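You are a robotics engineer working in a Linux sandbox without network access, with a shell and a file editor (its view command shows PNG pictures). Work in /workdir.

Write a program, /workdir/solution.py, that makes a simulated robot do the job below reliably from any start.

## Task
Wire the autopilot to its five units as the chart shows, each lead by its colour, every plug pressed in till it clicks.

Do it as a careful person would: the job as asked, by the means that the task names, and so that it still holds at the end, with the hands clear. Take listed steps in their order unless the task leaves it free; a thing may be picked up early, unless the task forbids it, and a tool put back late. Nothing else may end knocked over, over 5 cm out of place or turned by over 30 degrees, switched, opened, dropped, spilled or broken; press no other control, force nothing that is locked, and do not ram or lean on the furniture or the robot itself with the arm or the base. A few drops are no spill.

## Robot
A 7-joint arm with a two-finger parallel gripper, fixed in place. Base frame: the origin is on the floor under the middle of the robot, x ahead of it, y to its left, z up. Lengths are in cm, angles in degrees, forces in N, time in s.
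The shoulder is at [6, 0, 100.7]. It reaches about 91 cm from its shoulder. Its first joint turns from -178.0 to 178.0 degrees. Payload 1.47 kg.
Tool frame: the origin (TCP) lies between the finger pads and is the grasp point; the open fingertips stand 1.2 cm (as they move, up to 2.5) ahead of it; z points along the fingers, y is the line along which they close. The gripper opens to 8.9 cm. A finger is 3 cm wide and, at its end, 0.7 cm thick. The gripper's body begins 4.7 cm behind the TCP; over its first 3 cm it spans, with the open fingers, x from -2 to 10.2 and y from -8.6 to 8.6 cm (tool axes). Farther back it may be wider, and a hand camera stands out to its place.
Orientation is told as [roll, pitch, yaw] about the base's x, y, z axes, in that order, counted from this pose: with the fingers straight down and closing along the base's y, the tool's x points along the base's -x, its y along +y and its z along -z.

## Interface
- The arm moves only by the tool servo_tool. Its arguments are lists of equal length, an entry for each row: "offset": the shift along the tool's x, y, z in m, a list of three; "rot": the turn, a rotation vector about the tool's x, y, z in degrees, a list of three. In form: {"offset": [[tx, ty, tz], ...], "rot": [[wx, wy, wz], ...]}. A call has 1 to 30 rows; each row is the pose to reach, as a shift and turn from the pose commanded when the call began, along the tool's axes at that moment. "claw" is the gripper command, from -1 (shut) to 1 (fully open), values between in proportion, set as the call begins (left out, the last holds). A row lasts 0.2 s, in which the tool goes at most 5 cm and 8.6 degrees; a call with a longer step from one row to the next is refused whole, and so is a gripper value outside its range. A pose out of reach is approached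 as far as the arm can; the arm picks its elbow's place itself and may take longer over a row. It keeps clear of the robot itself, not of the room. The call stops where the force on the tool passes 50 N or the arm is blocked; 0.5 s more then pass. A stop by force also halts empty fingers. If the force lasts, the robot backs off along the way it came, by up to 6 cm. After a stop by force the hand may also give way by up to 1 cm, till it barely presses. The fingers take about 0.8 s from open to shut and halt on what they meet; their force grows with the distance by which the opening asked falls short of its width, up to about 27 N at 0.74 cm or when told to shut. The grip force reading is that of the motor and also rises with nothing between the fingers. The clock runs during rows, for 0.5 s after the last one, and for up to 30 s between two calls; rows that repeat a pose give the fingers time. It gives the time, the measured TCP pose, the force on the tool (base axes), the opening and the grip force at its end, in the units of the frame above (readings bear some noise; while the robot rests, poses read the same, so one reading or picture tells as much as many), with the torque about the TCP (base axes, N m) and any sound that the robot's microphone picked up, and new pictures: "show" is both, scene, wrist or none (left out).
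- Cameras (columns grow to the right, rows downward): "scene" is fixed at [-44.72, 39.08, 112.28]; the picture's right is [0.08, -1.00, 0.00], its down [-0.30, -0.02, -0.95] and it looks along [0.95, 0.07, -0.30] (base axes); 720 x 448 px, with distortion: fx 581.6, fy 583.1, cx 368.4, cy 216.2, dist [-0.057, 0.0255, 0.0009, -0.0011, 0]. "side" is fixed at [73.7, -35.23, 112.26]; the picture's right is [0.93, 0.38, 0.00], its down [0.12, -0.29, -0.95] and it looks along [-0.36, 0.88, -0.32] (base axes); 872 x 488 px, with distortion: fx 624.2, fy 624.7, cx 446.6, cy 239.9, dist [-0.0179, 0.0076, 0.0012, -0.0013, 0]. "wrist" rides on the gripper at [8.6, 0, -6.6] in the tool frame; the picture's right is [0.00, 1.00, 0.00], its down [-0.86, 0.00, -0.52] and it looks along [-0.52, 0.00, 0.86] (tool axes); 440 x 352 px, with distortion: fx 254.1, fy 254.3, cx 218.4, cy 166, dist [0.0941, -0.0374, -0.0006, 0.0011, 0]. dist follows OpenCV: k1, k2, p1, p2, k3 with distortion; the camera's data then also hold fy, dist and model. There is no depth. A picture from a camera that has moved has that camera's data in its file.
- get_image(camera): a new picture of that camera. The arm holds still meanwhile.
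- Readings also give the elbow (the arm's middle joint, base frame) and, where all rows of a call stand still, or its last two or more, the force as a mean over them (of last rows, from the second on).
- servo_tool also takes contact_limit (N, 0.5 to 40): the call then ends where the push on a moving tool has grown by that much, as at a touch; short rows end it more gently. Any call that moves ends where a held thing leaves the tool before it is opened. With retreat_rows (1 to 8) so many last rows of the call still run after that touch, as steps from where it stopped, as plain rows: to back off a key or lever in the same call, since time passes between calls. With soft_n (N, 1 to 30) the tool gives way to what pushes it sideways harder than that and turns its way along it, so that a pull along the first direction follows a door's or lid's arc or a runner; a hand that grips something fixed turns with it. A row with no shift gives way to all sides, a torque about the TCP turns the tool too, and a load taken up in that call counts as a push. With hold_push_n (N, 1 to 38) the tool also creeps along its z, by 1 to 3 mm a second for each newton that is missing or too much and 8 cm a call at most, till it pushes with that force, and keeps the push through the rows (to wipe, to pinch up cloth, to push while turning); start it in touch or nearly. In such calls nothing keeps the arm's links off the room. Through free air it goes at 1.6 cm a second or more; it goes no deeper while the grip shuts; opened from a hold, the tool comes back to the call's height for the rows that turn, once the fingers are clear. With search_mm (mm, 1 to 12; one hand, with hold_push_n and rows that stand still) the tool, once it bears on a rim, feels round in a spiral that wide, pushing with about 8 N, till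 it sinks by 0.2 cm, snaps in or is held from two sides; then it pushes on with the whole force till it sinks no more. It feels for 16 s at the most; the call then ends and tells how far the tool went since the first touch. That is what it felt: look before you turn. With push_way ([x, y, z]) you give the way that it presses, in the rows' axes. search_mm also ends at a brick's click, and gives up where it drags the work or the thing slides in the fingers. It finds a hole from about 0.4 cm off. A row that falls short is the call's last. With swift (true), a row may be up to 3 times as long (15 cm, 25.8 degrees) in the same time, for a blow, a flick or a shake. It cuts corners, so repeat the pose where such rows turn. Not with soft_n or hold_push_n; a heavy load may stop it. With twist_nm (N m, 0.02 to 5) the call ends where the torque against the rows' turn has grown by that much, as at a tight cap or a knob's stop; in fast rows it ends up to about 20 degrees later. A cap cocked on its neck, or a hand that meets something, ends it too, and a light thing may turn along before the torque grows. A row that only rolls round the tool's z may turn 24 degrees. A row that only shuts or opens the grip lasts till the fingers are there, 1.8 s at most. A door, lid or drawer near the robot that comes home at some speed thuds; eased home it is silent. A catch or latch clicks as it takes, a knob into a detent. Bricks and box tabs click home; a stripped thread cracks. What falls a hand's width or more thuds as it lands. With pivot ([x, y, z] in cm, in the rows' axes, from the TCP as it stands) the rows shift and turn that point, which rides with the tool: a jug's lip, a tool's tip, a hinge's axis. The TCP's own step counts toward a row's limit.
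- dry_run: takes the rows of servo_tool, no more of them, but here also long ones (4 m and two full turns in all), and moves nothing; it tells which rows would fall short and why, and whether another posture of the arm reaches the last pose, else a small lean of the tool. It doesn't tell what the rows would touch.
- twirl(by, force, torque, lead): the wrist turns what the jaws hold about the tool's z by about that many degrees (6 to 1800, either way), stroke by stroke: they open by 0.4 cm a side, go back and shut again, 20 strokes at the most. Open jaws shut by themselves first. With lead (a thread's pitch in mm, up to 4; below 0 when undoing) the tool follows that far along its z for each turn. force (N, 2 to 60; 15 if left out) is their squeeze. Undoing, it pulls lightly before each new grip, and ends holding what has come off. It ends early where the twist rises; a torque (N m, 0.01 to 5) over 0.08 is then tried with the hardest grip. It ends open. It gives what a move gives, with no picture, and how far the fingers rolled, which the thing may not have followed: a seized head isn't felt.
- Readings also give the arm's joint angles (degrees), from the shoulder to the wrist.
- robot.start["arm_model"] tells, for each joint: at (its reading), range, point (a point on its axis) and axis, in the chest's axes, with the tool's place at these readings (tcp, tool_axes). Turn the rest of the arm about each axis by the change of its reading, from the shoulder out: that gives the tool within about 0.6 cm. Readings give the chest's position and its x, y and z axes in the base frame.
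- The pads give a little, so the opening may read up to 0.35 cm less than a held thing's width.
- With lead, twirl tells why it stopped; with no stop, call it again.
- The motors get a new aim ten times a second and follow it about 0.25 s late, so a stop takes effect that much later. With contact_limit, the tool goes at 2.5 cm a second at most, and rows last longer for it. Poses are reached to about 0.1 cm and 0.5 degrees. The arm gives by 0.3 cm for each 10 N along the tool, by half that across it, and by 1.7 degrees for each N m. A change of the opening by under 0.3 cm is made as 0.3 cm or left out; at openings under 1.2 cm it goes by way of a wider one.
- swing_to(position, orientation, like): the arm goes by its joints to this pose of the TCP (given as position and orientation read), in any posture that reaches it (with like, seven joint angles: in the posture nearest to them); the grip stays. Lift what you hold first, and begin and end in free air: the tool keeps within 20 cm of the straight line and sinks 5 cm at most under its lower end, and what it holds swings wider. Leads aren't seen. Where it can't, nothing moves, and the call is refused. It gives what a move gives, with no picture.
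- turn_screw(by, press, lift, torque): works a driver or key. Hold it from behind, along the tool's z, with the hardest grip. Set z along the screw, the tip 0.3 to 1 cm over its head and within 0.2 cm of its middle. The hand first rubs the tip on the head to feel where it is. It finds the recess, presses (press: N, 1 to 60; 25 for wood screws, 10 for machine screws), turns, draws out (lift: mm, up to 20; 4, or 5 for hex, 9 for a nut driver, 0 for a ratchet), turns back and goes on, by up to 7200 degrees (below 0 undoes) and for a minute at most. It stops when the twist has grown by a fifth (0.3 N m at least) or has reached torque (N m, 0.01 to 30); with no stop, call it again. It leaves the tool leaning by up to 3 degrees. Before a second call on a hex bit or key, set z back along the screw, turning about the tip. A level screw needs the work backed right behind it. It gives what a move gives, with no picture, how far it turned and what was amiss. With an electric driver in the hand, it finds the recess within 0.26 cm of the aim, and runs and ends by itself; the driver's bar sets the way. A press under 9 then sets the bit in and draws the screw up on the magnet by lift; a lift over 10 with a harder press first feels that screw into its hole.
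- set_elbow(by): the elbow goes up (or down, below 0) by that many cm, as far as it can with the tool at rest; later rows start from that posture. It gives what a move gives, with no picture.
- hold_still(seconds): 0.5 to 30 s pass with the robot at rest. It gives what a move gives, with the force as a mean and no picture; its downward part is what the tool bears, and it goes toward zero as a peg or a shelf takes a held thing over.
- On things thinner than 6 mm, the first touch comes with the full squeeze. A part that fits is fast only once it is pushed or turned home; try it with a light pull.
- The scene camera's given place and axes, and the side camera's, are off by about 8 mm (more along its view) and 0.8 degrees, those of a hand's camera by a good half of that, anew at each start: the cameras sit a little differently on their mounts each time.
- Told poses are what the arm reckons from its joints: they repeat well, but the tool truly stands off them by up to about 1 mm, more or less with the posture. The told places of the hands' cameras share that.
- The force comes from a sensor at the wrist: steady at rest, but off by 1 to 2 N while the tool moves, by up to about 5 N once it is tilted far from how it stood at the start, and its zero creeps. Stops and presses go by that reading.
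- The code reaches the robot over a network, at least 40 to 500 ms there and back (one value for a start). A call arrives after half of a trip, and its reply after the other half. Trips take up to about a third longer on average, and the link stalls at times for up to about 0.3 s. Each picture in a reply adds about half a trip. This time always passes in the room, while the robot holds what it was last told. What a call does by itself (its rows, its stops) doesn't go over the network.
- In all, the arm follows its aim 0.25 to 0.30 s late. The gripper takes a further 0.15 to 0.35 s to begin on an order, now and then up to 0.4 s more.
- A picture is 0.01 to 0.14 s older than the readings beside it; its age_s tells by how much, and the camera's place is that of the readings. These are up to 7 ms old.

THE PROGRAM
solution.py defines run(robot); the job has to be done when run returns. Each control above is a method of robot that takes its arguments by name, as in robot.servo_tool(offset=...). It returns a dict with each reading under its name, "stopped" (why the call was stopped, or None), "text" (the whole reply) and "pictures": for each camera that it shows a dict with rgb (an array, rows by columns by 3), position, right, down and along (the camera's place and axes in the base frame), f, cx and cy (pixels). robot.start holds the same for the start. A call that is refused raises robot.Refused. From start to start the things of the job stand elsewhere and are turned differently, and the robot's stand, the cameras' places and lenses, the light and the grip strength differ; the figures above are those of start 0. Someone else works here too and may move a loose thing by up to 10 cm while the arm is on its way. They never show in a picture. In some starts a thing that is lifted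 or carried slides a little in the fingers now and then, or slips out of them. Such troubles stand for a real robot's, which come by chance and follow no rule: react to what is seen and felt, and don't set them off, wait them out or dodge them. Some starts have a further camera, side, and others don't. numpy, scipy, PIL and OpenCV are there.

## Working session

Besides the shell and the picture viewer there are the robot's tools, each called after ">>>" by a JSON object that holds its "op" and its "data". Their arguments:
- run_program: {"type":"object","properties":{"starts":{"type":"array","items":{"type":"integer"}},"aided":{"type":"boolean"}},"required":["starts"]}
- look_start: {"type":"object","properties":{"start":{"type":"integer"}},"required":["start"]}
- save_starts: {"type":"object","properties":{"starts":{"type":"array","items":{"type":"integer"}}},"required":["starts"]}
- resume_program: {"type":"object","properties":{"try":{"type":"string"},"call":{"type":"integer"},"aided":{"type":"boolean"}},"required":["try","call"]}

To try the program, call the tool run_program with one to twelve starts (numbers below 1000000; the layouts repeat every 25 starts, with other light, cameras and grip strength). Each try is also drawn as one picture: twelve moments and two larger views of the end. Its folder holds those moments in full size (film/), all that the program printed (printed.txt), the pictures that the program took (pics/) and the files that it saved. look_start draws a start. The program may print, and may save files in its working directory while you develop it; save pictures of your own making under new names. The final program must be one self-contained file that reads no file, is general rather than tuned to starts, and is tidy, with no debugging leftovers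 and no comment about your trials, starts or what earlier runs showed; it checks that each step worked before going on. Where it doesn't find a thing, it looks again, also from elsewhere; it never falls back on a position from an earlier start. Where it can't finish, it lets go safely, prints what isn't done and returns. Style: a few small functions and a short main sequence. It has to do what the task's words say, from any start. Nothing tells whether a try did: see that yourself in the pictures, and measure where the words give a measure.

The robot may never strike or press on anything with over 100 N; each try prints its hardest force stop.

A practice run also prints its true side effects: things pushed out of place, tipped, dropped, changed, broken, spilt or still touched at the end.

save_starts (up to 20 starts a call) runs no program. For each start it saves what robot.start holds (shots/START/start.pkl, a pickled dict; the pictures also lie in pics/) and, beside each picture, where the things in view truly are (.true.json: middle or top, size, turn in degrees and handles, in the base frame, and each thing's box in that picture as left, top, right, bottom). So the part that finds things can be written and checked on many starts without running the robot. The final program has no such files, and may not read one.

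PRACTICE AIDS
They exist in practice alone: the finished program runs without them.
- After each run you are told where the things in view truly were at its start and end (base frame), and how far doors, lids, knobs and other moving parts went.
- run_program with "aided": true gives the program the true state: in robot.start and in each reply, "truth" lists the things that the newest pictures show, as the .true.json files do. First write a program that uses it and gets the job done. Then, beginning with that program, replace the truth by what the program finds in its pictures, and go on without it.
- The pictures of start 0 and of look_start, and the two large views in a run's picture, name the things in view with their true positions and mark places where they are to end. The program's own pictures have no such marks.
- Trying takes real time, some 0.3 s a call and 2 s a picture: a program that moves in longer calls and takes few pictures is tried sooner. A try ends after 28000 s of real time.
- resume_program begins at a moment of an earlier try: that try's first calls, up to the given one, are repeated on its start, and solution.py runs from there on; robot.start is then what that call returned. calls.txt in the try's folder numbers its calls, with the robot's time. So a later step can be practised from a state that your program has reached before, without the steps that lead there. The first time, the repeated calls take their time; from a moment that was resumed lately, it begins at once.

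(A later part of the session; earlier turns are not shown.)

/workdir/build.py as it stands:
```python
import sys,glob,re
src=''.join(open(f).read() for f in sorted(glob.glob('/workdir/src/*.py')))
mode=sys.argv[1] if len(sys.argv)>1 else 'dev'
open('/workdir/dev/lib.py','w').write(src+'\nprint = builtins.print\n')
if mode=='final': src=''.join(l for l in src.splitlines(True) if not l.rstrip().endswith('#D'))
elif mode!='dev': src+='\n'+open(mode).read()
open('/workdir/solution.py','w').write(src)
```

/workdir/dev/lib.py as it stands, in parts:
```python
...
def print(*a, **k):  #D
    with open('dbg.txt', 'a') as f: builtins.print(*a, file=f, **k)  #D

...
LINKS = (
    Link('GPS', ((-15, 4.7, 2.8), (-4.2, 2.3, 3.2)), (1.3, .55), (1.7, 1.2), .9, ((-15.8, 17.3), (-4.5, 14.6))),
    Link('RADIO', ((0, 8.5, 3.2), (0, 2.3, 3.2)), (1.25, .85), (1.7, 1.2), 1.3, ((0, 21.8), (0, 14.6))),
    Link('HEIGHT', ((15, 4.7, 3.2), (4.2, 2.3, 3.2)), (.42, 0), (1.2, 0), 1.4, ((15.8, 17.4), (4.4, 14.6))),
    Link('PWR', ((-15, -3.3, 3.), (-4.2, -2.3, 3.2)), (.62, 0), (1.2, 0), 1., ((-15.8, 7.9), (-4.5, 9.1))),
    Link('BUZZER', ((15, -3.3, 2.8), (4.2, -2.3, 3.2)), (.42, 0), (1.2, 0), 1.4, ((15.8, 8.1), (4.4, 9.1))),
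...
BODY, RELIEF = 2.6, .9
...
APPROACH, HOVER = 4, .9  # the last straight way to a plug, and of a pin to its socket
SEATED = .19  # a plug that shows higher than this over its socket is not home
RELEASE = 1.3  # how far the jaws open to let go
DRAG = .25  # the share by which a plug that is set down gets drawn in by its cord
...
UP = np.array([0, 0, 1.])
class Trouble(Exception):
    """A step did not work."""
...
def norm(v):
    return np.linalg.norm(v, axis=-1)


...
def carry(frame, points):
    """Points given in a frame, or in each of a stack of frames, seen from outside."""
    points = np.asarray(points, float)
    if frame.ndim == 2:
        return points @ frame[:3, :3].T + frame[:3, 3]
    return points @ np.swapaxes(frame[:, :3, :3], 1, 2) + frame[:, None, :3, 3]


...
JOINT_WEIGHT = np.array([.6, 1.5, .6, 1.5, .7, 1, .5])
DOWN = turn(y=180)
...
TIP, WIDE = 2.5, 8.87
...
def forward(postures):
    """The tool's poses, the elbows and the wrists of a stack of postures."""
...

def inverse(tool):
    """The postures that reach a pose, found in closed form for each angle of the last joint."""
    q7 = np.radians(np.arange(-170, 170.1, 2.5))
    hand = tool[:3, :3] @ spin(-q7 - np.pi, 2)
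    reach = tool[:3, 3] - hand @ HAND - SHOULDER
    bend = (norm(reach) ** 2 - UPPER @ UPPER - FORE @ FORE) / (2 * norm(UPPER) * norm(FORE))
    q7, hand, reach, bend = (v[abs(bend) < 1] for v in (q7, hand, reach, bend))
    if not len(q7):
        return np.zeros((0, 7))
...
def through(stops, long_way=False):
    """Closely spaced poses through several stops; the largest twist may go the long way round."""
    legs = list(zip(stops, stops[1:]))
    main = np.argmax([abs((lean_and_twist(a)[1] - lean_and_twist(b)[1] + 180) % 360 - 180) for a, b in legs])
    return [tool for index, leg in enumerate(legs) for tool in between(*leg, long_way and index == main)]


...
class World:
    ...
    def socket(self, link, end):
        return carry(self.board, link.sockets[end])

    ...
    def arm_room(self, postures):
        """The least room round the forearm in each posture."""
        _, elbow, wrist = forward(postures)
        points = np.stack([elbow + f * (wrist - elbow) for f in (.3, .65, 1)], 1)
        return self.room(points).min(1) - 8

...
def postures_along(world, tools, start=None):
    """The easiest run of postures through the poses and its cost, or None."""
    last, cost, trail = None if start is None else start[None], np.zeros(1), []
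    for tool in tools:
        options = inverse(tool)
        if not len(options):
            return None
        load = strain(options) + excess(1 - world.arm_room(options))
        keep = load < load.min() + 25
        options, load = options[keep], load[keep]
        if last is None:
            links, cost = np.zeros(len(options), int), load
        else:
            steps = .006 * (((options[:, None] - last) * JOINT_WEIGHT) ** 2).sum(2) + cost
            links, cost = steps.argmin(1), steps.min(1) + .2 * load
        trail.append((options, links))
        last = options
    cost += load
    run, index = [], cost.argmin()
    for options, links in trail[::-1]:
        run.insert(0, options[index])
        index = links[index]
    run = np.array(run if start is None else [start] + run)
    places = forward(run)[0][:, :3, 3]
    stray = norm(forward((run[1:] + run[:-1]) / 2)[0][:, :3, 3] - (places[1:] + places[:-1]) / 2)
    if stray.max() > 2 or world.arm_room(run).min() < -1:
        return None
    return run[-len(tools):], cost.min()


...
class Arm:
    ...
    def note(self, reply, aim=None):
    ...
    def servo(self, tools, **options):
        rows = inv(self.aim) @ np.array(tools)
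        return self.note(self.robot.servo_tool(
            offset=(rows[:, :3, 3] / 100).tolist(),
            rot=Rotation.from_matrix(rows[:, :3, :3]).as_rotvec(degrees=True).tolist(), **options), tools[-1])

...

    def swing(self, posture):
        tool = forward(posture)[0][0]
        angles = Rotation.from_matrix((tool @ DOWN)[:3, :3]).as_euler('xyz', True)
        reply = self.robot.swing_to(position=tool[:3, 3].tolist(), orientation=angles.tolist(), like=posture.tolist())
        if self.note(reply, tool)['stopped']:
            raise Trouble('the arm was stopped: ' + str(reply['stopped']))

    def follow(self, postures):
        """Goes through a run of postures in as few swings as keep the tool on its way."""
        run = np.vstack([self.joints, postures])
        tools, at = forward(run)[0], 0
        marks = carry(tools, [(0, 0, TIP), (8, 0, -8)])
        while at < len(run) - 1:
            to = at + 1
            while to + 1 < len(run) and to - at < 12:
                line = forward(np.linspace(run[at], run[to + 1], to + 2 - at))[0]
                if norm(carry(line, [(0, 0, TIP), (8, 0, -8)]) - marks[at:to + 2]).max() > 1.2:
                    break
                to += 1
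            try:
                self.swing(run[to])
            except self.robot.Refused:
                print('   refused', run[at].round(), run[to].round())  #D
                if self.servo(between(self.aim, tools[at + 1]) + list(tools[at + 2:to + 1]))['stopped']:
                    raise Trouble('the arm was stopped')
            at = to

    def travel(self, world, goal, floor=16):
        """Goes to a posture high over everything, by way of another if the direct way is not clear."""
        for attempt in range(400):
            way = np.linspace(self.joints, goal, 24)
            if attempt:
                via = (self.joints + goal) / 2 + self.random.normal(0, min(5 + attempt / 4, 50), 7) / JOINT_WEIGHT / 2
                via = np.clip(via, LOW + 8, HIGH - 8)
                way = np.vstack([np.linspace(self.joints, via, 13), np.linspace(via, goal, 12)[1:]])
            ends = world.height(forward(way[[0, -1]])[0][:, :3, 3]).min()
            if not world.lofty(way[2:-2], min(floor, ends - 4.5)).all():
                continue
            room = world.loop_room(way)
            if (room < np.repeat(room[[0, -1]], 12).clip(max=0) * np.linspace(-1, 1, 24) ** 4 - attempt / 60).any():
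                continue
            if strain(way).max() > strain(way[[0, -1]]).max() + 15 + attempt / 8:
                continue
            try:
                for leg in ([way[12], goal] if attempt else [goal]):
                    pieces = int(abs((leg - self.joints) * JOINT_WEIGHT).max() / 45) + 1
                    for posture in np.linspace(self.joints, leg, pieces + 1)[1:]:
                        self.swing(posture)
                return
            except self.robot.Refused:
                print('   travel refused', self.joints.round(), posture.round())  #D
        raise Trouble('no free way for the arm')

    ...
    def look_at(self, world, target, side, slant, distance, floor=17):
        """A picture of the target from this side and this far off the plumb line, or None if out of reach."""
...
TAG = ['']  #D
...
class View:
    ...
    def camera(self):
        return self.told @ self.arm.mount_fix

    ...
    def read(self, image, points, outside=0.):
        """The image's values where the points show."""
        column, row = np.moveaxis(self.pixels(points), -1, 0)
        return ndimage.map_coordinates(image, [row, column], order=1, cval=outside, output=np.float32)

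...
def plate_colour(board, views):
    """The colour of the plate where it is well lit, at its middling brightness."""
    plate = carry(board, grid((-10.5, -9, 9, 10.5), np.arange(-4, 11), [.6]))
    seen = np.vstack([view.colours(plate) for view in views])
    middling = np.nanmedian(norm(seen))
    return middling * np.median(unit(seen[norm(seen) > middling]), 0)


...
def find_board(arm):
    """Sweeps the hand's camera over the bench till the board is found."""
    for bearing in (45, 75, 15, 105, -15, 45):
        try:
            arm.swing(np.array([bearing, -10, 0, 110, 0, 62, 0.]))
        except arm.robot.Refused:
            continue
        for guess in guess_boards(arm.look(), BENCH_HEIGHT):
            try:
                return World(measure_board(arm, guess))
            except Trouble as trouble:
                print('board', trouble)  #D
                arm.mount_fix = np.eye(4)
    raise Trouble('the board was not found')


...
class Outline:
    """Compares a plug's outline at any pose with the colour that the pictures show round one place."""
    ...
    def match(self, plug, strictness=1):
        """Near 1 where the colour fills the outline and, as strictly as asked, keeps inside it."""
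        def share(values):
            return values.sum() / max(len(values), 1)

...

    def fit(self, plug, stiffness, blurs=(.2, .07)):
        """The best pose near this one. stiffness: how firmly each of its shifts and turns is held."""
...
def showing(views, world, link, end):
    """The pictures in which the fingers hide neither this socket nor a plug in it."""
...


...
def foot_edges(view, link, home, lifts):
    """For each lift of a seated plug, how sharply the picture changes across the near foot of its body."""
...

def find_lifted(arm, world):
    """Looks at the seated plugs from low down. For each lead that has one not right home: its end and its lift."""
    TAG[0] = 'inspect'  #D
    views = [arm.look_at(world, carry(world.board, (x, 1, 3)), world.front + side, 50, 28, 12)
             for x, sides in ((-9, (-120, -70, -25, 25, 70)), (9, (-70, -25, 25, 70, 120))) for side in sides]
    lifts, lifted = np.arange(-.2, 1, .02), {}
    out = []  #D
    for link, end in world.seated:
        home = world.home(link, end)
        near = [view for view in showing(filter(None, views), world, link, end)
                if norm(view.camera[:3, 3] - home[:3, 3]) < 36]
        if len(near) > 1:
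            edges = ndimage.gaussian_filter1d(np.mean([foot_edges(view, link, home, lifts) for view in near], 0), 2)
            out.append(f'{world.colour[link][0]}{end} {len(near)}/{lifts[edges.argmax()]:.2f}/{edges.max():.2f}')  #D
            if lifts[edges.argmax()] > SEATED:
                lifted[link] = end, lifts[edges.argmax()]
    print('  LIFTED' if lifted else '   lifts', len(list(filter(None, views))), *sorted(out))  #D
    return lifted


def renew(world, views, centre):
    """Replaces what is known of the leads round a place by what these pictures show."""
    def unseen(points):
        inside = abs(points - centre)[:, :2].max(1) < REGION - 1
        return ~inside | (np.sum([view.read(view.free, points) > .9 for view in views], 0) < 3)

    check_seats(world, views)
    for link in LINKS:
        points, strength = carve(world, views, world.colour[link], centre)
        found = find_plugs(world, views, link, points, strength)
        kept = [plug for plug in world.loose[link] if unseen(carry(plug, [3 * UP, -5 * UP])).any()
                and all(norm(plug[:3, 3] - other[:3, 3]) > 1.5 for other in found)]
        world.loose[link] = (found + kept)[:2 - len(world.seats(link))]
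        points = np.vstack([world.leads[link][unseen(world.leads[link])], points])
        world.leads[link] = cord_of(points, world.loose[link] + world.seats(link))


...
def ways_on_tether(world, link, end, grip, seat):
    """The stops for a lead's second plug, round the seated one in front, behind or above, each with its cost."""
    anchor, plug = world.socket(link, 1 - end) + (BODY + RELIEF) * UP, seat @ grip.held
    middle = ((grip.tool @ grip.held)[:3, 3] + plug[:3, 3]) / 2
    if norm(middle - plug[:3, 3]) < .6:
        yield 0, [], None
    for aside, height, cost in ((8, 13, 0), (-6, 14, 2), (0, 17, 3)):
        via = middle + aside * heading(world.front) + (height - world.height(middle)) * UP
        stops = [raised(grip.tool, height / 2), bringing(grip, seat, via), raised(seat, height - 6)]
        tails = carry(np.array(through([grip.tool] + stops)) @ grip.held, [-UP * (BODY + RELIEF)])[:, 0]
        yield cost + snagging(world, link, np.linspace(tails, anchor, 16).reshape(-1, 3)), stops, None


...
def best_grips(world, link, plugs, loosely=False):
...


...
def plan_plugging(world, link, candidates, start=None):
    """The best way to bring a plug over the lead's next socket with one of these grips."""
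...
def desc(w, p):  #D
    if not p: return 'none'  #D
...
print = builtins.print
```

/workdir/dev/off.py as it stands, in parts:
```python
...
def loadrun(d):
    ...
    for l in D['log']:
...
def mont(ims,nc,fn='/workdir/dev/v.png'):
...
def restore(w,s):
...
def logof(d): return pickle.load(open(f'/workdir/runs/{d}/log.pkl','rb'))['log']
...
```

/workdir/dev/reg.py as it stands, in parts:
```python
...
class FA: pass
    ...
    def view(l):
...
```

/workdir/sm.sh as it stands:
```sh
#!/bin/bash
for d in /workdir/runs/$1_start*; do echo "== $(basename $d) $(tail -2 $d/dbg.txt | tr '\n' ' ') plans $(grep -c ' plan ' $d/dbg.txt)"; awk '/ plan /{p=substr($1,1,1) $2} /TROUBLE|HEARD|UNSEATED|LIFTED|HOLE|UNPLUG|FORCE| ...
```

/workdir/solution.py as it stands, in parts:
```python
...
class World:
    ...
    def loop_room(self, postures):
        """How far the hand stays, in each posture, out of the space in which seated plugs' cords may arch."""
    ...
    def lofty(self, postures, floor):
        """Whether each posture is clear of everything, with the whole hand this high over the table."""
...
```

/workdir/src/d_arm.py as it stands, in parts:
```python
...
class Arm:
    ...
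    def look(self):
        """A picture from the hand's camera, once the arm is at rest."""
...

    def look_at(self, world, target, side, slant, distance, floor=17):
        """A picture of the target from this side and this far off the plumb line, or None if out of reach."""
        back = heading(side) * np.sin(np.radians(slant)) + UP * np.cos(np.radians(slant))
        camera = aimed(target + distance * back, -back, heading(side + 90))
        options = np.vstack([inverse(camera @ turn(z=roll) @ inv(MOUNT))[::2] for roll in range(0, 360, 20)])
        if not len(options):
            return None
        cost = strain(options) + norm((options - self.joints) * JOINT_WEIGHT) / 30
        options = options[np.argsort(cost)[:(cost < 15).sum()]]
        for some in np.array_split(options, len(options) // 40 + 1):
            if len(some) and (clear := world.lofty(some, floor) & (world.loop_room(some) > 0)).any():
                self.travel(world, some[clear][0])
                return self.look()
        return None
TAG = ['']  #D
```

View /workdir/dev/v.png

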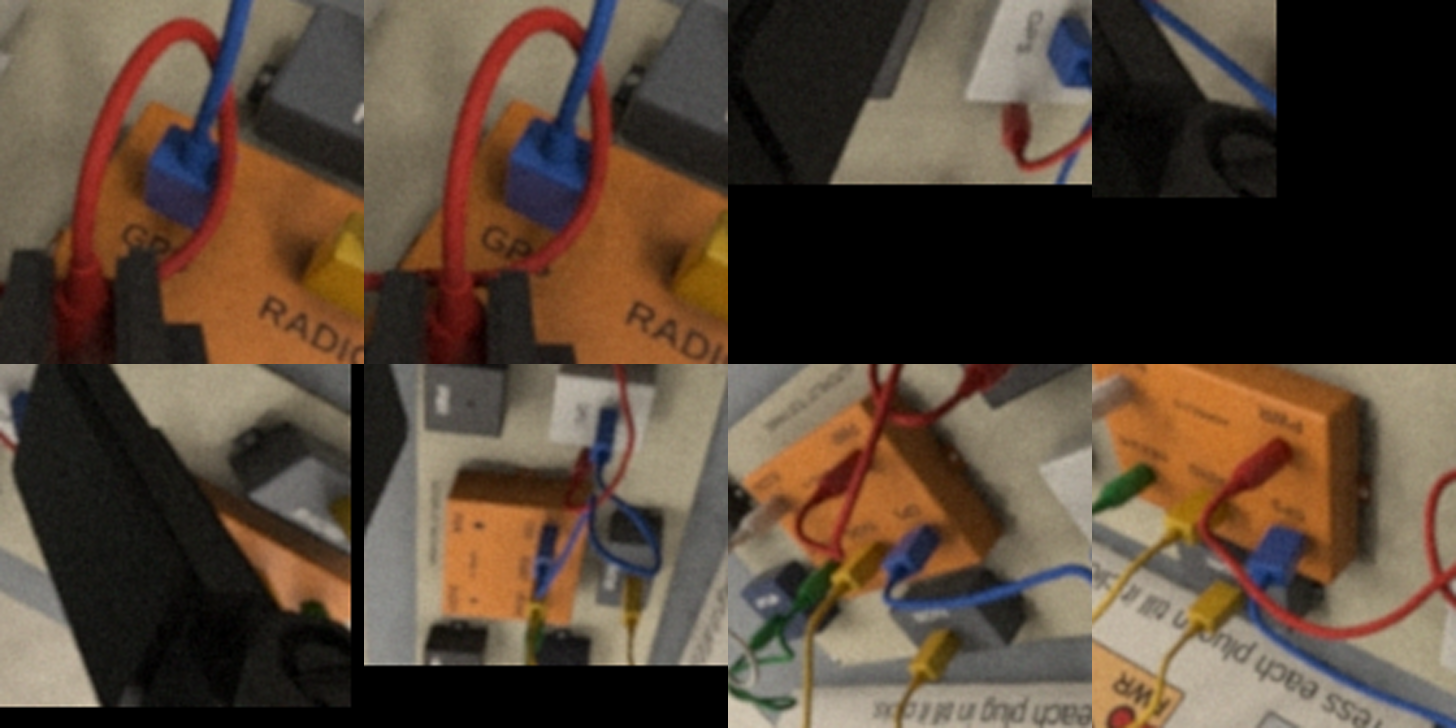

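```bash
cd /workdir/dev; cat > t55.py <<'EOF'
from off import *
import os,sys
from multiprocessing import Pool
def one(d):
    a,w,V=loadrun(d); out=[]
    if d<'047': a.tint=plate_colour(w.board,[v for v in V if v.tag==''][1:-1])
    sets=[];cur=[]
    for v in V:
        if v.tag=='inspect': cur.append(v)
        elif cur: sets.append(cur); cur=[]
    if cur: sets.append(cur)
    for n,vs in enumerate(sets):
        for li,L in enumerate(LINKS):
            for end in (0,1):
                home=w.home(L,end); s=home[:3,3]+UP*(BODY-L.pin)/2
                T=sorted([t for v in vs for t in v.truth if t['name']==w.colour[L]+' plug'],key=lambda t:norm(t['centre']-s))
                if not T or norm(T[0]['centre']-s)>1.3: continue
                near=[v for v in showing(vs,w,L,end) if norm(v.camera[:3,3]-home[:3,3])<36]
                o=Outline(near,w.colour[L],L,home[:3,3]+UP*BODY/2)
                if len(o.windows)<2: continue
                p=o.fit(home,np.array([.3,.3,.3,.3,.3,3])); m=carry(p,-UP*BODY/2)-carry(home,-UP*BODY/2)
                lifts=np.arange(-.2,1,.02); e=ndimage.gaussian_filter1d(np.mean([foot_edges(v,L,home,lifts) for v in near],0),2)
                out.append((d,n,li,end,T[0]['centre'][2]-s[2],T[0]['tilt'],np.degrees(np.arccos(min(1,-p[2,2]))),m[2],norm(m[:2]),o.match(p),o.match(home),lifts[e.argmax()],len(o.windows)))
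    return out
R=[os.path.basename(d) for d in sorted(glob.glob('/workdir/runs/04[568]_*'))]
with Pool(4) as p: out=sum(p.map(one,R),[])
pickle.dump(out,open('t55.pkl','wb'))
A=np.array([o[2:] for o in out])
for li in range(5):
  for end in (0,1):
    B=A[(A[:,0]==li)&(A[:,1]==end)&(A[:,2]<.13)&(A[:,3]<5)]
    f=lambda k:np.percentile(B[:,k],[3,50,97,100]).round(2)
    print('bygrw'[li],end,len(B),'tilt',f(4).round(),'lift',f(5),'side',f(6),'match',f(7),'foot',f(9))
for o in out:
    if o[4]>=.13 or o[5]>=5: print(o[0],o[1],'bygrw'[o[2]],o[3],np.array(o[4:]).round(2))
EOF
nproc; time OMP_NUM_THREADS=1 python3 t55.py
```

```text
2
b 0 44 tilt [0. 1. 4. 4.] lift [-0.04  0.03  0.09  0.2 ] side [0.01 0.06 0.14 0.16] match [0.75 0.84 0.9  0.9 ] foot [0.04 0.08 0.12 0.16]
b 1 43 tilt [1. 4. 7. 8.] lift [-0.03  0.04  0.13  0.14] side [0.01 0.06 0.2  0.2 ] match [0.64 0.73 0.81 0.84] foot [0.01 0.08 0.12 0.16]
y 0 44 tilt [0. 1. 2. 2.] lift [-0.03  0.02  0.14  0.19] side [0.02 0.05 0.12 0.14] match [0.64 0.8  0.9  0.91] foot [0.01 0.06 0.14 0.16]
y 1 43 tilt [1. 2. 4. 5.] lift [0.19 0.26 0.38 0.39] side [0.04 0.11 0.2  0.2 ] match [0.53 0.6  0.67 0.69] foot [-0.13 -0.    0.13  0.14]
g 0 41 tilt [0. 1. 2. 3.] lift [0.02 0.14 0.27 0.34] side [0.01 0.04 0.1  0.11] match [0.7  0.8  0.91 0.92] foot [-0.09  0.02  0.08  0.1 ]
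g 1 40 tilt [ 5. 11. 20. 24.] lift [0.07 0.43 1.02 1.34] side [0.07 0.21 0.42 0.43] match [0.2  0.35 0.46 0.46] foot [-0.02  0.02  0.1   0.1 ]
r 0 44 tilt [0. 1. 3. 3.] lift [-0.13 -0.06 -0.02 -0.02] side [0.02 0.04 0.08 0.1 ] match [0.87 0.94 0.95 0.95] foot [-0.01  0.04  0.13  0.14]
r 1 40 tilt [0. 1. 5. 6.] lift [0.04 0.1  0.16 0.16] side [0.01 0.04 0.12 0.12] match [0.8  0.88 0.91 0.91] foot [-0.    0.04  0.08  0.08]
w 0 44 tilt [ 1.  2.  5. 15.] lift [0.12 0.26 0.43 0.63] side [0.09 0.16 0.25 0.35] match [0.45 0.52 0.57 0.57] foot [-0.04  0.02  0.07  0.08]
w 1 42 tilt [ 6. 19. 25. 25.] lift [0.09 0.26 0.74 0.89] side [0.11 0.27 0.34 0.36] match [0.25 0.32 0.42 0.43] foot [-0.09 -0.    0.07  0.08]
045_start205 0 b 0 [ 0.11  9.   10.22  0.15  0.21  0.88  0.72  0.14  5.  ]
046_start241 0 r 1 [0.18 2.   3.41 0.09 0.04 0.81 0.77 0.1  8.  ]
046_start241 1 r 1 [0.18 2.   3.26 0.11 0.05 0.75 0.72 0.12 8.  ]
046_start242 0 y 1 [ 0.2   7.    6.98  0.43  0.3   0.65  0.42  0.36 10.  ]
046_start244 0 w 1 [ 0.18  1.   12.9   0.32  0.31  0.35  0.29  0.24  8.  ]
046_start244 1 w 0 [0.68 1.   9.09 0.83 0.35 0.4  0.31 0.68 5.  ]
048_start229 0 b 1 [ 0.24 14.   18.12  0.18  0.32  0.67  0.51  0.12  6.  ]
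048_start255 0 r 1 [ 0.33  3.    4.07  0.23  0.1   0.81  0.71 -0.1   7.  ]
048_start268 0 r 0 [0.15 4.   4.83 0.08 0.16 0.89 0.81 0.2  5.  ]
048_start268 0 r 1 [0.15 3.   4.06 0.2  0.1  0.88 0.79 0.18 6.  ]
048_start268 1 r 1 [0.15 1.   3.05 0.34 0.11 0.78 0.75 0.18 7.  ]
real	1m45.037s
user	3m17.981s
sys	0m7.747s
```

```bash
cd /workdir; python3 - <<'EOF'
def sub(p,old,new):
    s=open(p).read(); assert s.count(old)==1,(p,old,s.count(old)); open(p,'w').write(s.replace(old,new))
def cut(p,a,b,new):
    s=open(p).read(); i=s.index(a); j=s.index(b,i); open(p,'w').write(s[:i]+new+s[j:])
sub('src/b_kin.py','''def inverse(tool):''','''def straying(run):
    """How far one swing from a run's first posture to its last takes fingertips or camera off the run's way."""
    def marks(postures):
        return carry(forward(postures)[0], [(0, 0, TIP), (8, 0, -8)])

    way = marks(run)
    way = np.vstack([np.linspace(a, b, 3, endpoint=False) for a, b in zip(way, way[1:])])
    return norm(marks(np.linspace(run[0], run[-1], len(way), endpoint=False)) - way).max()


def inverse(tool):''')
cut('src/c_world.py','    places = forward(run)[0][:, :3, 3]','        return None\n    return run[-len','''    if any(straying(step) > 2 for step in np.stack([run[:-1], run[1:]], 1)) or world.arm_room(run).min() < -1:
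''')
cut('src/d_arm.py','    def swing(self, posture):','    def travel(','''    def swing(self, posture):
        """A move by the joints; tells whether the robot took the order."""
        tool = forward(posture)[0][0]
        angles = Rotation.from_matrix((tool @ DOWN)[:3, :3]).as_euler('xyz', True).tolist()
        try:
            reply = self.robot.swing_to(position=tool[:3, 3].tolist(), orientation=angles, like=posture.tolist())
        except self.robot.Refused:
            print('   refused', self.joints.round(), posture.round())  #D
            return False
        if self.note(reply, tool)['stopped']:
            raise Trouble('the arm was stopped: ' + str(reply['stopped']))
        return True

    def follow(self, postures):
        """Goes through a run of postures in as few swings as keep the hand on its way; where none does, by feel."""
        while len(postures):
            run, count = np.vstack([self.joints, postures[:12]]), 1
            while count + 1 < len(run) and straying(run[:count + 2]) < 1.2:
                count += 1
            if straying(run[:count + 1]) > 2.5 or not self.swing(run[count]):
                print('   BYFEEL', count, straying(run[:count + 1]).round(1))  #D
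                if self.servo(through([self.aim, *forward(postures[:count])[0]]), contact_limit=12)['stopped']:
                    raise Trouble('the arm was stopped')
            postures = postures[count:]

''')
cut('src/d_arm.py','''            try:
                for leg in''',"        raise Trouble('no free way",'''            corners = way[[0, 12, -1] if attempt else [0, -1]]
            if all(self.swing(posture) for first, last in zip(corners, corners[1:])
                   for posture in np.linspace(first, last, int(abs((last - first) * JOINT_WEIGHT).max() / 45) + 2)[1:]):
                return
''')
sub('src/e_see.py','''        try:
            arm.swing(np.array([bearing, -10, 0, 110, 0, 62, 0.]))
        except arm.robot.Refused:
            continue
''','''        if not arm.swing(np.array([bearing, -10, 0, 110, 0, 62, 0.])):
            continue
''')
cut('src/f_leads.py','def find_lifted(','def renew(','''def lift_of(views, link, home):
    """How high a plug shows over its socket."""
    lifts = np.arange(-.2, 1, .02)
    edges = np.mean([foot_edges(view, link, home, lifts) for view in views], 0)
    return lifts[ndimage.gaussian_filter1d(edges, 2).argmax()]


def leans(views, colour, link, home):
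    """Whether a plug plainly stands askew in its socket."""
    outline = Outline(views, colour, link, home[:3, 3] + UP * BODY / 2)
    if len(outline.windows) < 2:
        return False
    plug = outline.fit(home, np.array([.3, .3, .3, .3, .3, 3]))
    return outline.match(plug) > .6 and -plug[2, 2] < np.cos(np.radians(ASKEW))


def find_lifted(arm, world):
    """Looks at the seated plugs from low down. For each lead that has one not right home: its end and its lift."""
    TAG[0] = 'inspect'  #D
    views = [arm.look_at(world, carry(world.board, (x, 1, 3)), world.front + side, 50, 28, 12)
             for x, sides in ((-9, (-120, -70, -25, 25, 70)), (9, (-70, -25, 25, 70, 120))) for side in sides]
    lifted = {}
    out = []  #D
    for link, end in world.seated:
        home = world.home(link, end)
        near = [view for view in showing(filter(None, views), world, link, end)
                if norm(view.camera[:3, 3] - home[:3, 3]) < 36]
        if len(near) > 1:
            lift = lift_of(near, link, home)
            out.append(f'{world.colour[link][0]}{end} {len(near)}/{lift:.2f}')  #D
            if lift > SEATED or leans(near, world.colour[link], link, home):
                lifted[link] = end, lift
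    print('  LIFTED' if lifted else '   lifts', len(list(filter(None, views))), *sorted(out), [world.colour[l][0] + str(lifted[l][0]) for l in lifted])  #D
    return lifted


''')
sub('src/a_base.py','''SEATED = .19  # a plug that shows higher than this over its socket is not home
''','''SEATED, ASKEW = .19, 9.5  # a plug that shows higher than this over its socket, or leans more, is not home
''')
sub('src/g_plan.py','''    for aside, height, cost in ((8, 13, 0), (-6, 14, 2), (0, 17, 3)):
''','''    droop = 3 * (grip.held[0, 2] > 0)  # with the camera on the pin's side, the slack hangs toward the socket
    for aside, height, cost in ((8, 13, droop), (-6, 14, droop + 2), (0, 17, droop + 3)):
''')
EOF
sed -i 's/|rise stopped|refused|/|rise stopped|refused|BYFEEL|TEASE|/' sm.sh
python3 build.py; cat > dev/t56.py <<'EOF'
from off import *
import lib,re,os,time
for d in sorted(glob.glob('/workdir/runs/04[68]_*')):
    txt=open(d+'/dbg.txt').read(); G=None
    for m in re.finditer(r'^(red) 1 plan (c\d+ g\d+ a\d+B).* n (\d+)$',txt,re.M):
        if G is None: a,w,V=loadrun(os.path.basename(d)); G=logof(os.path.basename(d))
        restore(w,G[int(m[3])-1]['state']); L=[l for l in LINKS if w.colour[l]==m[1]][0]; t=time.time()
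        print(d[-12:],m[1],m[2],'->',desc(w,plan_plugging(w,L,best_grips(w,L,w.loose[L])))[:14],round(time.time()-t,1))
EOF
cd dev; python3 t56.py
```

```text
046_start226 red c8 g1 a45B -> c9 g0 a28A b-1 1.8
046_start228 red c8 g0 a55B -> c8 g0 a43A b-0 1.8
046_start229 red c33 g0 a50B -> c36 g0 a50B b- 5.3
046_start241 red c7 g0 a45B -> c8 g0 a28A b-1 1.4
046_start246 red c9 g1 a45B -> c9 g0 a23A b-1 1.4
046_start249 red c17 g1 a45B -> c18 g0 a35A b- 2.9
048_start229 red c5 g0 a45B -> c8 g0 a35A b-1 1.7
048_start229 red c6 g0 a60B -> c9 g0 a35A b-1 2.4
048_start246 red c7 g0 a55B -> c8 g0 a28A b0  2.4
048_start255 red c11 g0 a45B -> c16 g0 a19A b- 2.9
048_start272 red c5 g0 a45B -> c6 g0 a28A b-1 2.2
```

```bash
cd /workdir; n=$(grep ' plan ' runs/048_start255/dbg.txt | tail -1 | awk '{print $NF}'); python3 dev/mk.py 048_start255 $n 'world.seated = {(l,e) for l in LINKS for e in (0,1)}; world.loose = {l:[] for l in LINKS}
survey(arm, world, world.board[:3,3])
unplug(world, red, 1, .3)
connect(arm, world, red)
find_lifted(arm, world)'; tail -1 runs/048_start255/calls.txt; tail -1 runs/048_start229/calls.txt
```

```text
call 663 1264.4 s get_image
791 1458.7 s get_image
1157 1959.6 s get_image
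```

>>> {"op": "resume_program", "data": {"try": "048_start255", "call": 791, "aided": true}}

```text
start 255: the program ran to its end; ended at 1636 s after 105 calls; force stops 0; side effects: none; picture: runs/049_start255/film.png
truly, at the start (base frame, cm): red lead middle [7.5, 42.0, 73.3]; red plug middle [11.9, 34.2, 73.6], turned -137.0 degrees; red plug middle [15.1, 37.2, 73.6], turned -137.0 degrees; blue lead middle [9.3, 53.1, 73.3]; blue plug middle [13.1, 45.0, 73.6], turned -140.0 degrees; blue plug middle [16.5, 47.8, 73.6], turned -140.0 degrees; yellow lead middle [18.5, 51.7, 73.3]; yellow plug middle [18.8, 42.4, 73.6], turned -150.0 degrees; yellow plug middle [22.6, 44.5, 73.6], turned -150.0 degrees; green lead middle [68.6, 12.9, 73.3]; green plug middle [59.5, 14.1, 73.6], turned 69.0 degrees; green plug middle [61.1, 18.2, 73.6], turned 69.0 degrees; white lead middle [60.7, 0.4, 73.3]; white plug middle [52.5, 4.7, 73.6], turned 49.0 degrees; white plug middle [55.5, 8.0, 73.6], turned 49.0 degrees; wiring chart middle [54.9, 40.4, 87.5], turned -46.0 degrees
truly, at the end (base frame, cm): red lead middle [27.8, 26.4, 79.3]; red plug middle [30.4, 25.0, 77.0], turned 152.0 degrees; red plug middle [22.0, 31.9, 76.8], turned 27.0 degrees; blue lead middle [31.0, 32.6, 78.1]; blue plug middle [33.6, 28.2, 77.1], turned 135.0 degrees; blue plug middle [27.7, 37.5, 76.7], turned 135.0 degrees; yellow lead middle [41.9, 24.7, 78.8]; yellow plug middle [40.9, 29.6, 76.9], turned 135.0 degrees; yellow plug middle [36.6, 25.2, 76.9], turned 135.0 degrees; green lead middle [45.1, 22.5, 80.8]; green plug middle [48.9, 16.3, 76.8], turned -177.0 degrees; green plug middle [39.5, 22.3, 76.8], turned 53.0 degrees; white lead middle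 [40.5, 17.4, 79.0]; white plug middle [36.3, 19.0, 76.8], turned -158.0 degrees; white plug middle [43.2, 10.7, 76.4], turned -179.0 degrees; wiring chart middle [54.9, 40.4, 87.5], turned -46.0 degrees
```

```bash
cd /workdir; cat runs/049_start255/dbg.txt | cut -c1-200; n=$(grep ' plan ' runs/048_start229/dbg.txt | tail -1 | awk '{print $NF}'); python3 dev/mk.py 048_start229 $n 'world.seated = {(l,e) for l in LINKS for e in (0,1)}; world.loose = {l:[] for l in LINKS}
print(wire_all(arm, world))'
```

```text
  UNPLUG red 1
red 1 plan c4 g0 a60B b1 w1.2 at[-4 -2] y0 dip90 roll0 move none t 1479.8 n 5
   grip 1.15 [ 0.   -0.03 -0.04] true[-0.04  0.   -0.03] tilt 2 vs 0
   then c1 g0 a60B b1 w1.2 at[-4 -2] y0 dip90 roll0
   wind 140.0 [-140. -140.] 14.0
   HEARD pop 1514.9
   hover 1.15 true[ 0.02  0.05 -0.02] tilt 1 vs 0
   felt [-0.12 -0.49]
   press 22 True [-0.13  0.01 -0.62] -0.01
   lifts 10 b0 5/0.04 b1 8/0.08 g0 5/-0.02 g1 8/-0.00 r0 5/-0.04 r1 7/-0.00 w0 5/-0.02 w1 8/-0.02 y0 6/0.12 y1 10/-0.08 []
call 1052 1803.6 s get_image
```

>>> {"op": "resume_program", "data": {"try": "048_start229", "call": 1157, "aided": true}}

```text
start 229: the program ran to its end; ended at 2256 s after 195 calls; force stops 0; side effects: none; picture: runs/050_start229/film.png
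truly, at the start (base frame, cm): red lead middle [14.3, 49.3, 73.3]; red plug middle [19.4, 41.9, 73.6], turned -132.0 degrees; red plug middle [22.3, 45.2, 73.6], turned -132.0 degrees; blue lead middle [19.1, 58.6, 73.3]; blue plug middle [23.3, 50.7, 73.6], turned -138.0 degrees; blue plug middle [26.6, 53.6, 73.6], turned -138.0 degrees; yellow lead middle [31.8, 66.9, 73.3]; yellow plug middle [34.2, 58.0, 73.6], turned -151.0 degrees; yellow plug middle [38.0, 60.2, 73.6], turned -151.0 degrees; green lead middle [73.9, 16.2, 73.3]; green plug middle [64.7, 16.8, 73.6], turned 73.0 degrees; green plug middle [66.0, 21.0, 73.6], turned 73.0 degrees; white lead middle [65.4, 7.1, 73.3]; white plug middle [56.8, 10.4, 73.6], turned 55.0 degrees; white plug middle [59.3, 14.1, 73.6], turned 55.0 degrees; wiring chart middle [64.1, 39.0, 87.5], turned -48.0 degrees
truly, at the end (base frame, cm): red lead middle [32.1, 36.2, 80.7]; red plug middle [37.4, 32.0, 77.1], turned 150.0 degrees; red plug middle [29.1, 39.0, 76.8], turned -52.0 degrees; blue lead middle [35.6, 42.6, 82.0]; blue plug middle [40.6, 35.3, 77.1], turned 134.0 degrees; blue plug middle [34.7, 44.6, 76.7], turned 135.0 degrees; yellow lead middle [49.5, 35.3, 83.3]; yellow plug middle [48.0, 36.7, 76.9], turned 135.0 degrees; yellow plug middle [43.6, 32.3, 76.8], turned 135.0 degrees; green lead middle [52.9, 27.0, 81.3]; green plug middle [55.9, 23.4, 76.8], turned -175.0 degrees; green plug middle [46.6, 29.4, 76.8], turned 68.0 degrees; white lead middle [48.9, 24.4, 81.5]; white plug middle [43.3, 26.1, 76.8], turned 173.0 degrees; white plug middle [50.3, 17.7, 76.4], turned 153.0 degrees; wiring chart middle [64.1, 39.0, 87.5], turned -48.0 degrees
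```

```bash
cd /workdir; cat runs/050_start229/dbg.txt | cut -c1-200
```

```text
  LIFTED 10 b0 5/0.12 b1 6/0.10 g0 5/0.04 g1 7/0.08 r0 5/0.04 r1 7/0.02 w0 5/-0.00 w1 8/-0.06 y0 5/0.08 y1 10/-0.00 ['b1']
  UNPLUG blue 1
blue 1 plan c7 g3 a50B b1 w1.7 at[-4  2] y0 dip90 roll0 move none t 2032.7 n 15
   blocked [-0.01  0.01 -1.11]
  TROUBLE something is in the way of the fingers t 2055.8
blue 1 plan c14 g6 a50B b1 w1.7 at[-4  2] y-21 dip72 roll-1 move none t 2089.4 n 20
   grip 1.65 [-0. -0. -0.] true[-0.17 -0.04  0.18] tilt 11 vs 18
   then c12 g6 a50B b1 w1.7 at[-4  2] y-21 dip72 roll-1
   wind 77.0 [-10. -77.] 13.0
   HEARD pop 2113.7
   hover 1.76 true[0.24 0.01 0.61] tilt 2 vs 0
   felt [0.65 0.61 0.61 0.4 ]
   press 22 True [-0.08 -0.09 -0.71] 0.06
   lifts 10 b0 5/0.12 b1 6/0.06 g0 5/0.04 g1 7/0.06 r0 5/0.10 r1 7/0.04 w0 5/-0.00 w1 8/-0.02 y0 3/0.08 y1 10/-0.08 []
set()
```

```bash
cd /workdir; python3 build.py; grep -v "^   \(ready\|then\|felt\|wind\)" runs/048_start250/dbg.txt | cut -c1-180 | head -62
```

```text
board 8 0.06 [139.64 132.09 112.69] [42.02 44.88 73.05]
yellow 0 plan none move c28 g16 a20B b-1 w1.7 at[-26  12] y29 dip-0 roll0 rest[-26   8] y109 t 105.4 n 18
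   grip 1.72 [ 0.06 -0.07 -0.21] true[-0.05 -0.01  0.13] tilt 90 vs 90
   put c27 g16 a20B b-1 w1.7 at[-26  12] y29 dip-0 roll0 rest[-26   8] y109
yellow 0 plan c24 g8 a43A b-1 w1.7 at[-23   9] y52 dip12 roll5 rest[0 0] y76 move none t 193.7 n 24
   grip 1.72 [ 0.03  0.02 -0.05] true[-0.   -0.02 -0.92] tilt 77 vs 78
   hover 1.72 true[ 0.02  0.01 -0.98] tilt 1 vs 0
   failed true[ 0.   -0.01 -1.02] tilt 1 vs 0
  TROUBLE the plug did not click t 263.6
   put c15 g8 a43A b-1 w1.7 at[-23  10] y52 dip12 roll4 rest[-25  12] y107
yellow 0 plan c18 g3 a45B b1 w1.2 at[-25   9] y129 dip-0 roll0 rest[0 0] y-125 move none t 322.7 n 32
   grip 1.2 [-0.02 -0.08  0.03] true[0.   0.06 0.1 ] tilt 89 vs 90
   hover 1.2 true[-0.03  0.01  0.02] tilt 1 vs 0
   press 22 False [ 0.15 -0.12 -0.4 ] -0.18
   press 25 False [ 0.16  0.02 -0.32] -0.26
   press 28 True [ 0.03  0.11 -0.61] 0.03
yellow 1 plan c6 g2 a60B b1 w1.7 at[-1 -8] y-138 dip26 roll4 move none t 480.5 n 39
   blocked [ 0.06  0.04 -2.44]
  TROUBLE something is in the way of the fingers t 509.5
yellow 1 plan c16 g11 a60B b1 w1.7 at[-1 -8] y-139 dip24 roll8 move none t 548.6 n 45
   blocked [ 0.06  0.07 -2.21]
  TROUBLE something is in the way of the fingers t 572.7
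yellow 1 plan c23 g19 a60B b1 w1.7 at[-1 -8] y-139 dip24 roll20 move none t 609.1 n 51
   blocked [-0.01  0.08 -2.27]
  TROUBLE something is in the way of the fingers t 626.8
  UNPLUG yellow 0
yellow 0 plan c21 g8 a43A b1 w1.2 at[0 9] y0 dip90 roll0 rest[0 0] y-177 move none t 643.6 n 53
   grip 1.2 [-0.04 -0.03 -0.02] true[-0.03 -0.01 -0.  ] tilt 2 vs 0
   HEARD pop 663.8
   hover 1.2 true[-0.02  0.05 -0.05] tilt 1 vs 0
   press 22 True [ 0.01 -0.05 -0.58] 0.03
yellow 1 plan c6 g1 a35A b1 w1.7 at[ 0 -9] y-126 dip27 roll-1 move none t 742.7 n 59
   grip 1.68 [0.06 0.05 0.01] true[ 0.07 -0.02 -0.  ] tilt 61 vs 63
   hover 1.68 true[0.04 0.03 0.08] tilt 1 vs 0
   press 22 True [-0.05 -0.06 -0.6 ] 0.05
blue 0 plan none move c27 g21 a0B b1 w1.7 at[-23   3] y-8 dip-0 roll-0 rest[-23   3] y72 t 855.5 n 66
   blocked [ 0.01 -0.06 -1.09]
  TROUBLE something is in the way of the fingers t 886.6
  HOLE y1 1
  HOLE y1 1
blue 0 plan none move none t 1053.2 n 88
  TROUBLE the plug is out of reach t 1053.2
  HOLE y1 1
  HOLE y1 1
  TEASE c8 g2 a-0B b1 w1.7 at[-34   0] y-176 dip0 roll-0 rest[-28   6] y104 100
   pinch 0.28
  HOLE y1 1
blue 0 plan none move c34 g2 a-0A b-1 w1.7 at[-21  -3] y-48 dip-0 roll-0 rest[-2  0] y7 t 1249.0 n 105
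   blocked [ 0.01 -0.02 -1.11]
  TROUBLE something is in the way of the fingers t 1278.5
blue 0 plan none move c42 g7 a-20A b-1 w1.7 at[-21  -3] y-50 dip-0 roll0 rest[-2  0] y5 t 1319.3 n 111
   blocked [ 0.03  0.   -0.57]
  TROUBLE something is in the way of the fingers t 1346.0
  TEASE c45 g5 a-0A b-1 w1.7 at[-27   4] y-57 dip-1 roll0 rest[-1  0] y-2 117
   pinch 0.28
blue 0 plan c6 g1 a43A b1 w1.2 at[-1 -9] y-95 dip30 roll35 rest[-31   2] y60 move none t 1464.5 n 122
   jammed 2.04
   grip 1.2 [ 0.01 -0.77 -0.05] true[ 0.37  0.05 -0.15] tilt 61 vs 57
   hover 1.2 true[ 0.37  0.02 -0.13] tilt 4 vs 0
   press 22 True [-0.02 -0.03 -0.69] 0.03
blue 1 plan c14 g9 a50B b1 w1.7 at[-32   1] y166 dip-0 roll0 move none t 1650.9 n 129
   grip 1.68 [ 0.01 -0.02  0.04] true[-0.05  0.03  0.11] tilt 90 vs 90
```

```bash
cd /workdir/dev; python3 - <<'EOF'
from off import *
a,w,V=loadrun('048_start250')
I=[i for i,v in enumerate(V) if v.tag=='blocked']; print(I)
mont([V[i].rgb for i in (15,22,24,40,62,67,86,103)],4)
EOF
```

```text
[40, 46, 52, 67, 106, 112]
```

View /workdir/dev/v.png

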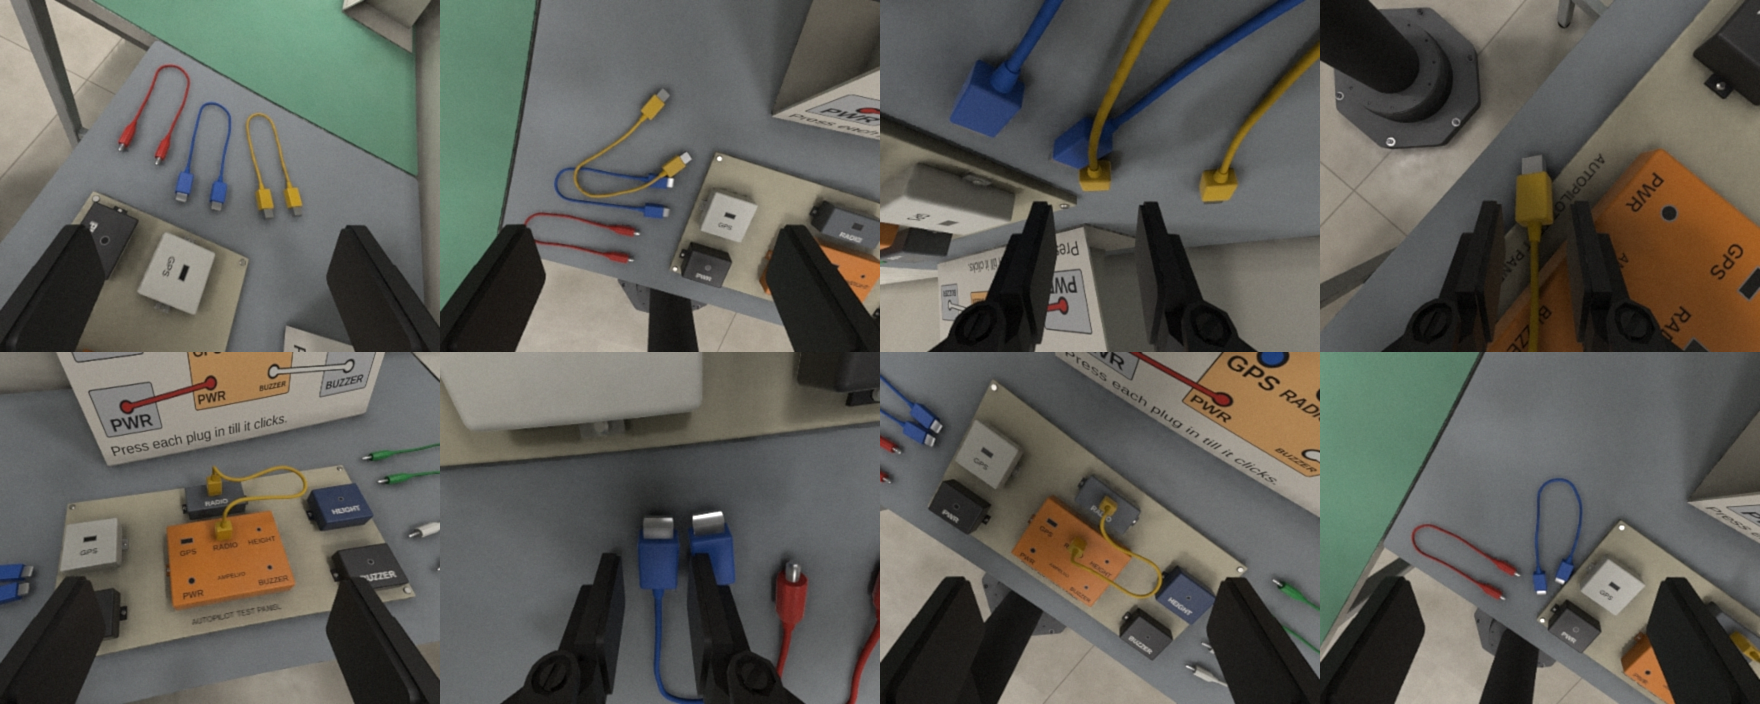

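```bash
cd /workdir; python3 - <<'EOF'
def sub(p,old,new):
    s=open(p).read(); assert s.count(old)==1,(p,old,s.count(old)); open(p,'w').write(s.replace(old,new))
sub('src/d_arm.py','''        for some in np.array_split(options, len(options) // 40 + 1):
            if len(some) and (clear := world.lofty(some, floor) & (world.loop_room(some) > 0)).any():
                self.travel(world, some[clear][0])
                return self.look()
''','''        with suppress(Trouble):
            for some in np.array_split(options, len(options) // 40 + 1):
                if len(some) and (clear := world.lofty(some, floor) & (world.loop_room(some) > 0)).any():
                    self.travel(world, some[clear][0])
                    return self.look()
''')
EOF
python3 build.py final; wc solution.py; awk 'length>120{print FILENAME":"FNR": "length": "$0}' solution.py; python3 -m pyflakes solution.py 2>&1 | head; python3 - <<'EOF'
import ast,re
s=open('/workdir/solution.py').read(); t=ast.parse(s)
names=set()
for n in ast.walk(t):
    if isinstance(n,(ast.FunctionDef,ast.ClassDef)): names.add(n.name)
    if isinstance(n,ast.Name) and isinstance(n.ctx,ast.Store): names.add(n.id)
    if isinstance(n,ast.alias): names.add(n.asname or n.name)
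    if isinstance(n,ast.arg): names.add(n.arg)
print([n for n in names if len(re.findall(r'\b'+n+r'\b',s))<2])
import builtins
loads={n.id for n in ast.walk(t) if isinstance(n,ast.Name) and isinstance(n.ctx,ast.Load)}
print(loads-names-set(dir(builtins)))
print(sorted([(n.end_lineno-n.lineno+1,n.name) for n in ast.walk(t) if isinstance(n,ast.FunctionDef)])[-8:])
EOF
grep -n "as trouble" -A2 solution.py; grep -n "^$" solution.py | awk -F: 'p==$1-1{c++} p!=$1-1{c=1} {p=$1; if(c>2)print "3 blank at",$1}'
```

```text
 1540 10292 77544 solution.py
solution.py:618: 121:         return np.concatenate([view.pixels(carry(moved, socket)) - pixel for view, socket, pixel in holes] + [v[:6] / 3])
solution.py:680: 122:                     for sign, image, points in ((1, orange, inside), (-1, orange, outside), (1, inked, np.vstack(lines))))
solution.py:807: 122:                    for yaw in range(0, 360, 20)), key=lambda plug: norm(outline.errors(plug, .2))) for dip in (0, 35, 75)]
solution.py:983: 122:         frames = [(aimed(plug[:3, 3], plug[:3, 2], UP + (1e-6, 0, 0)) @ turn(z=roll), wide) for roll in range(0, 360, 20)]
solution.py:1107: 125:         cost += 10 * excess(.3 - side @ place[:3, 2]) + snagging(world, link, np.linspace(landing, plug[:3, 3] + 8 * UP, 20))
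solution.py:1108: 121:         yield cost, [raised(grip.tool, 10), lifted, raised(touch, 3), raised(touch, -1.5), raised(seat, 6)], place[:3, 3]
solution.py:1195: 121:             pieces.append((spread[1] / spread[2], aimed(near.mean(0) + 1.8 * axes[:, 2], axes[:, 2], UP + (1e-6, 0, 0))))
python3.13: No module named pyflakes
[]
{'trouble'}
[(21, 'travel'), (22, 'find_hole'), (22, 'mask'), (24, 'feel_and_press'), (24, 'find_plugs'), (26, 'postures_along'), (27, 'grips'), (29, 'inverse')]
658:            except Trouble as trouble:
659-                arm.mount_fix = np.eye(4)
660-    raise Trouble('the board was not found')
--
1478:    except (Trouble, arm.robot.Refused) as trouble:
1479-        setback = (not holding(arm)) + isinstance(trouble, OutOfReach)
1480-    if holding(arm):
--
1534:    except (Trouble, robot.Refused) as trouble:
1535-        print('Stopped early:', trouble)
1536-        missing = world.unfinished() if world else LINKS
```

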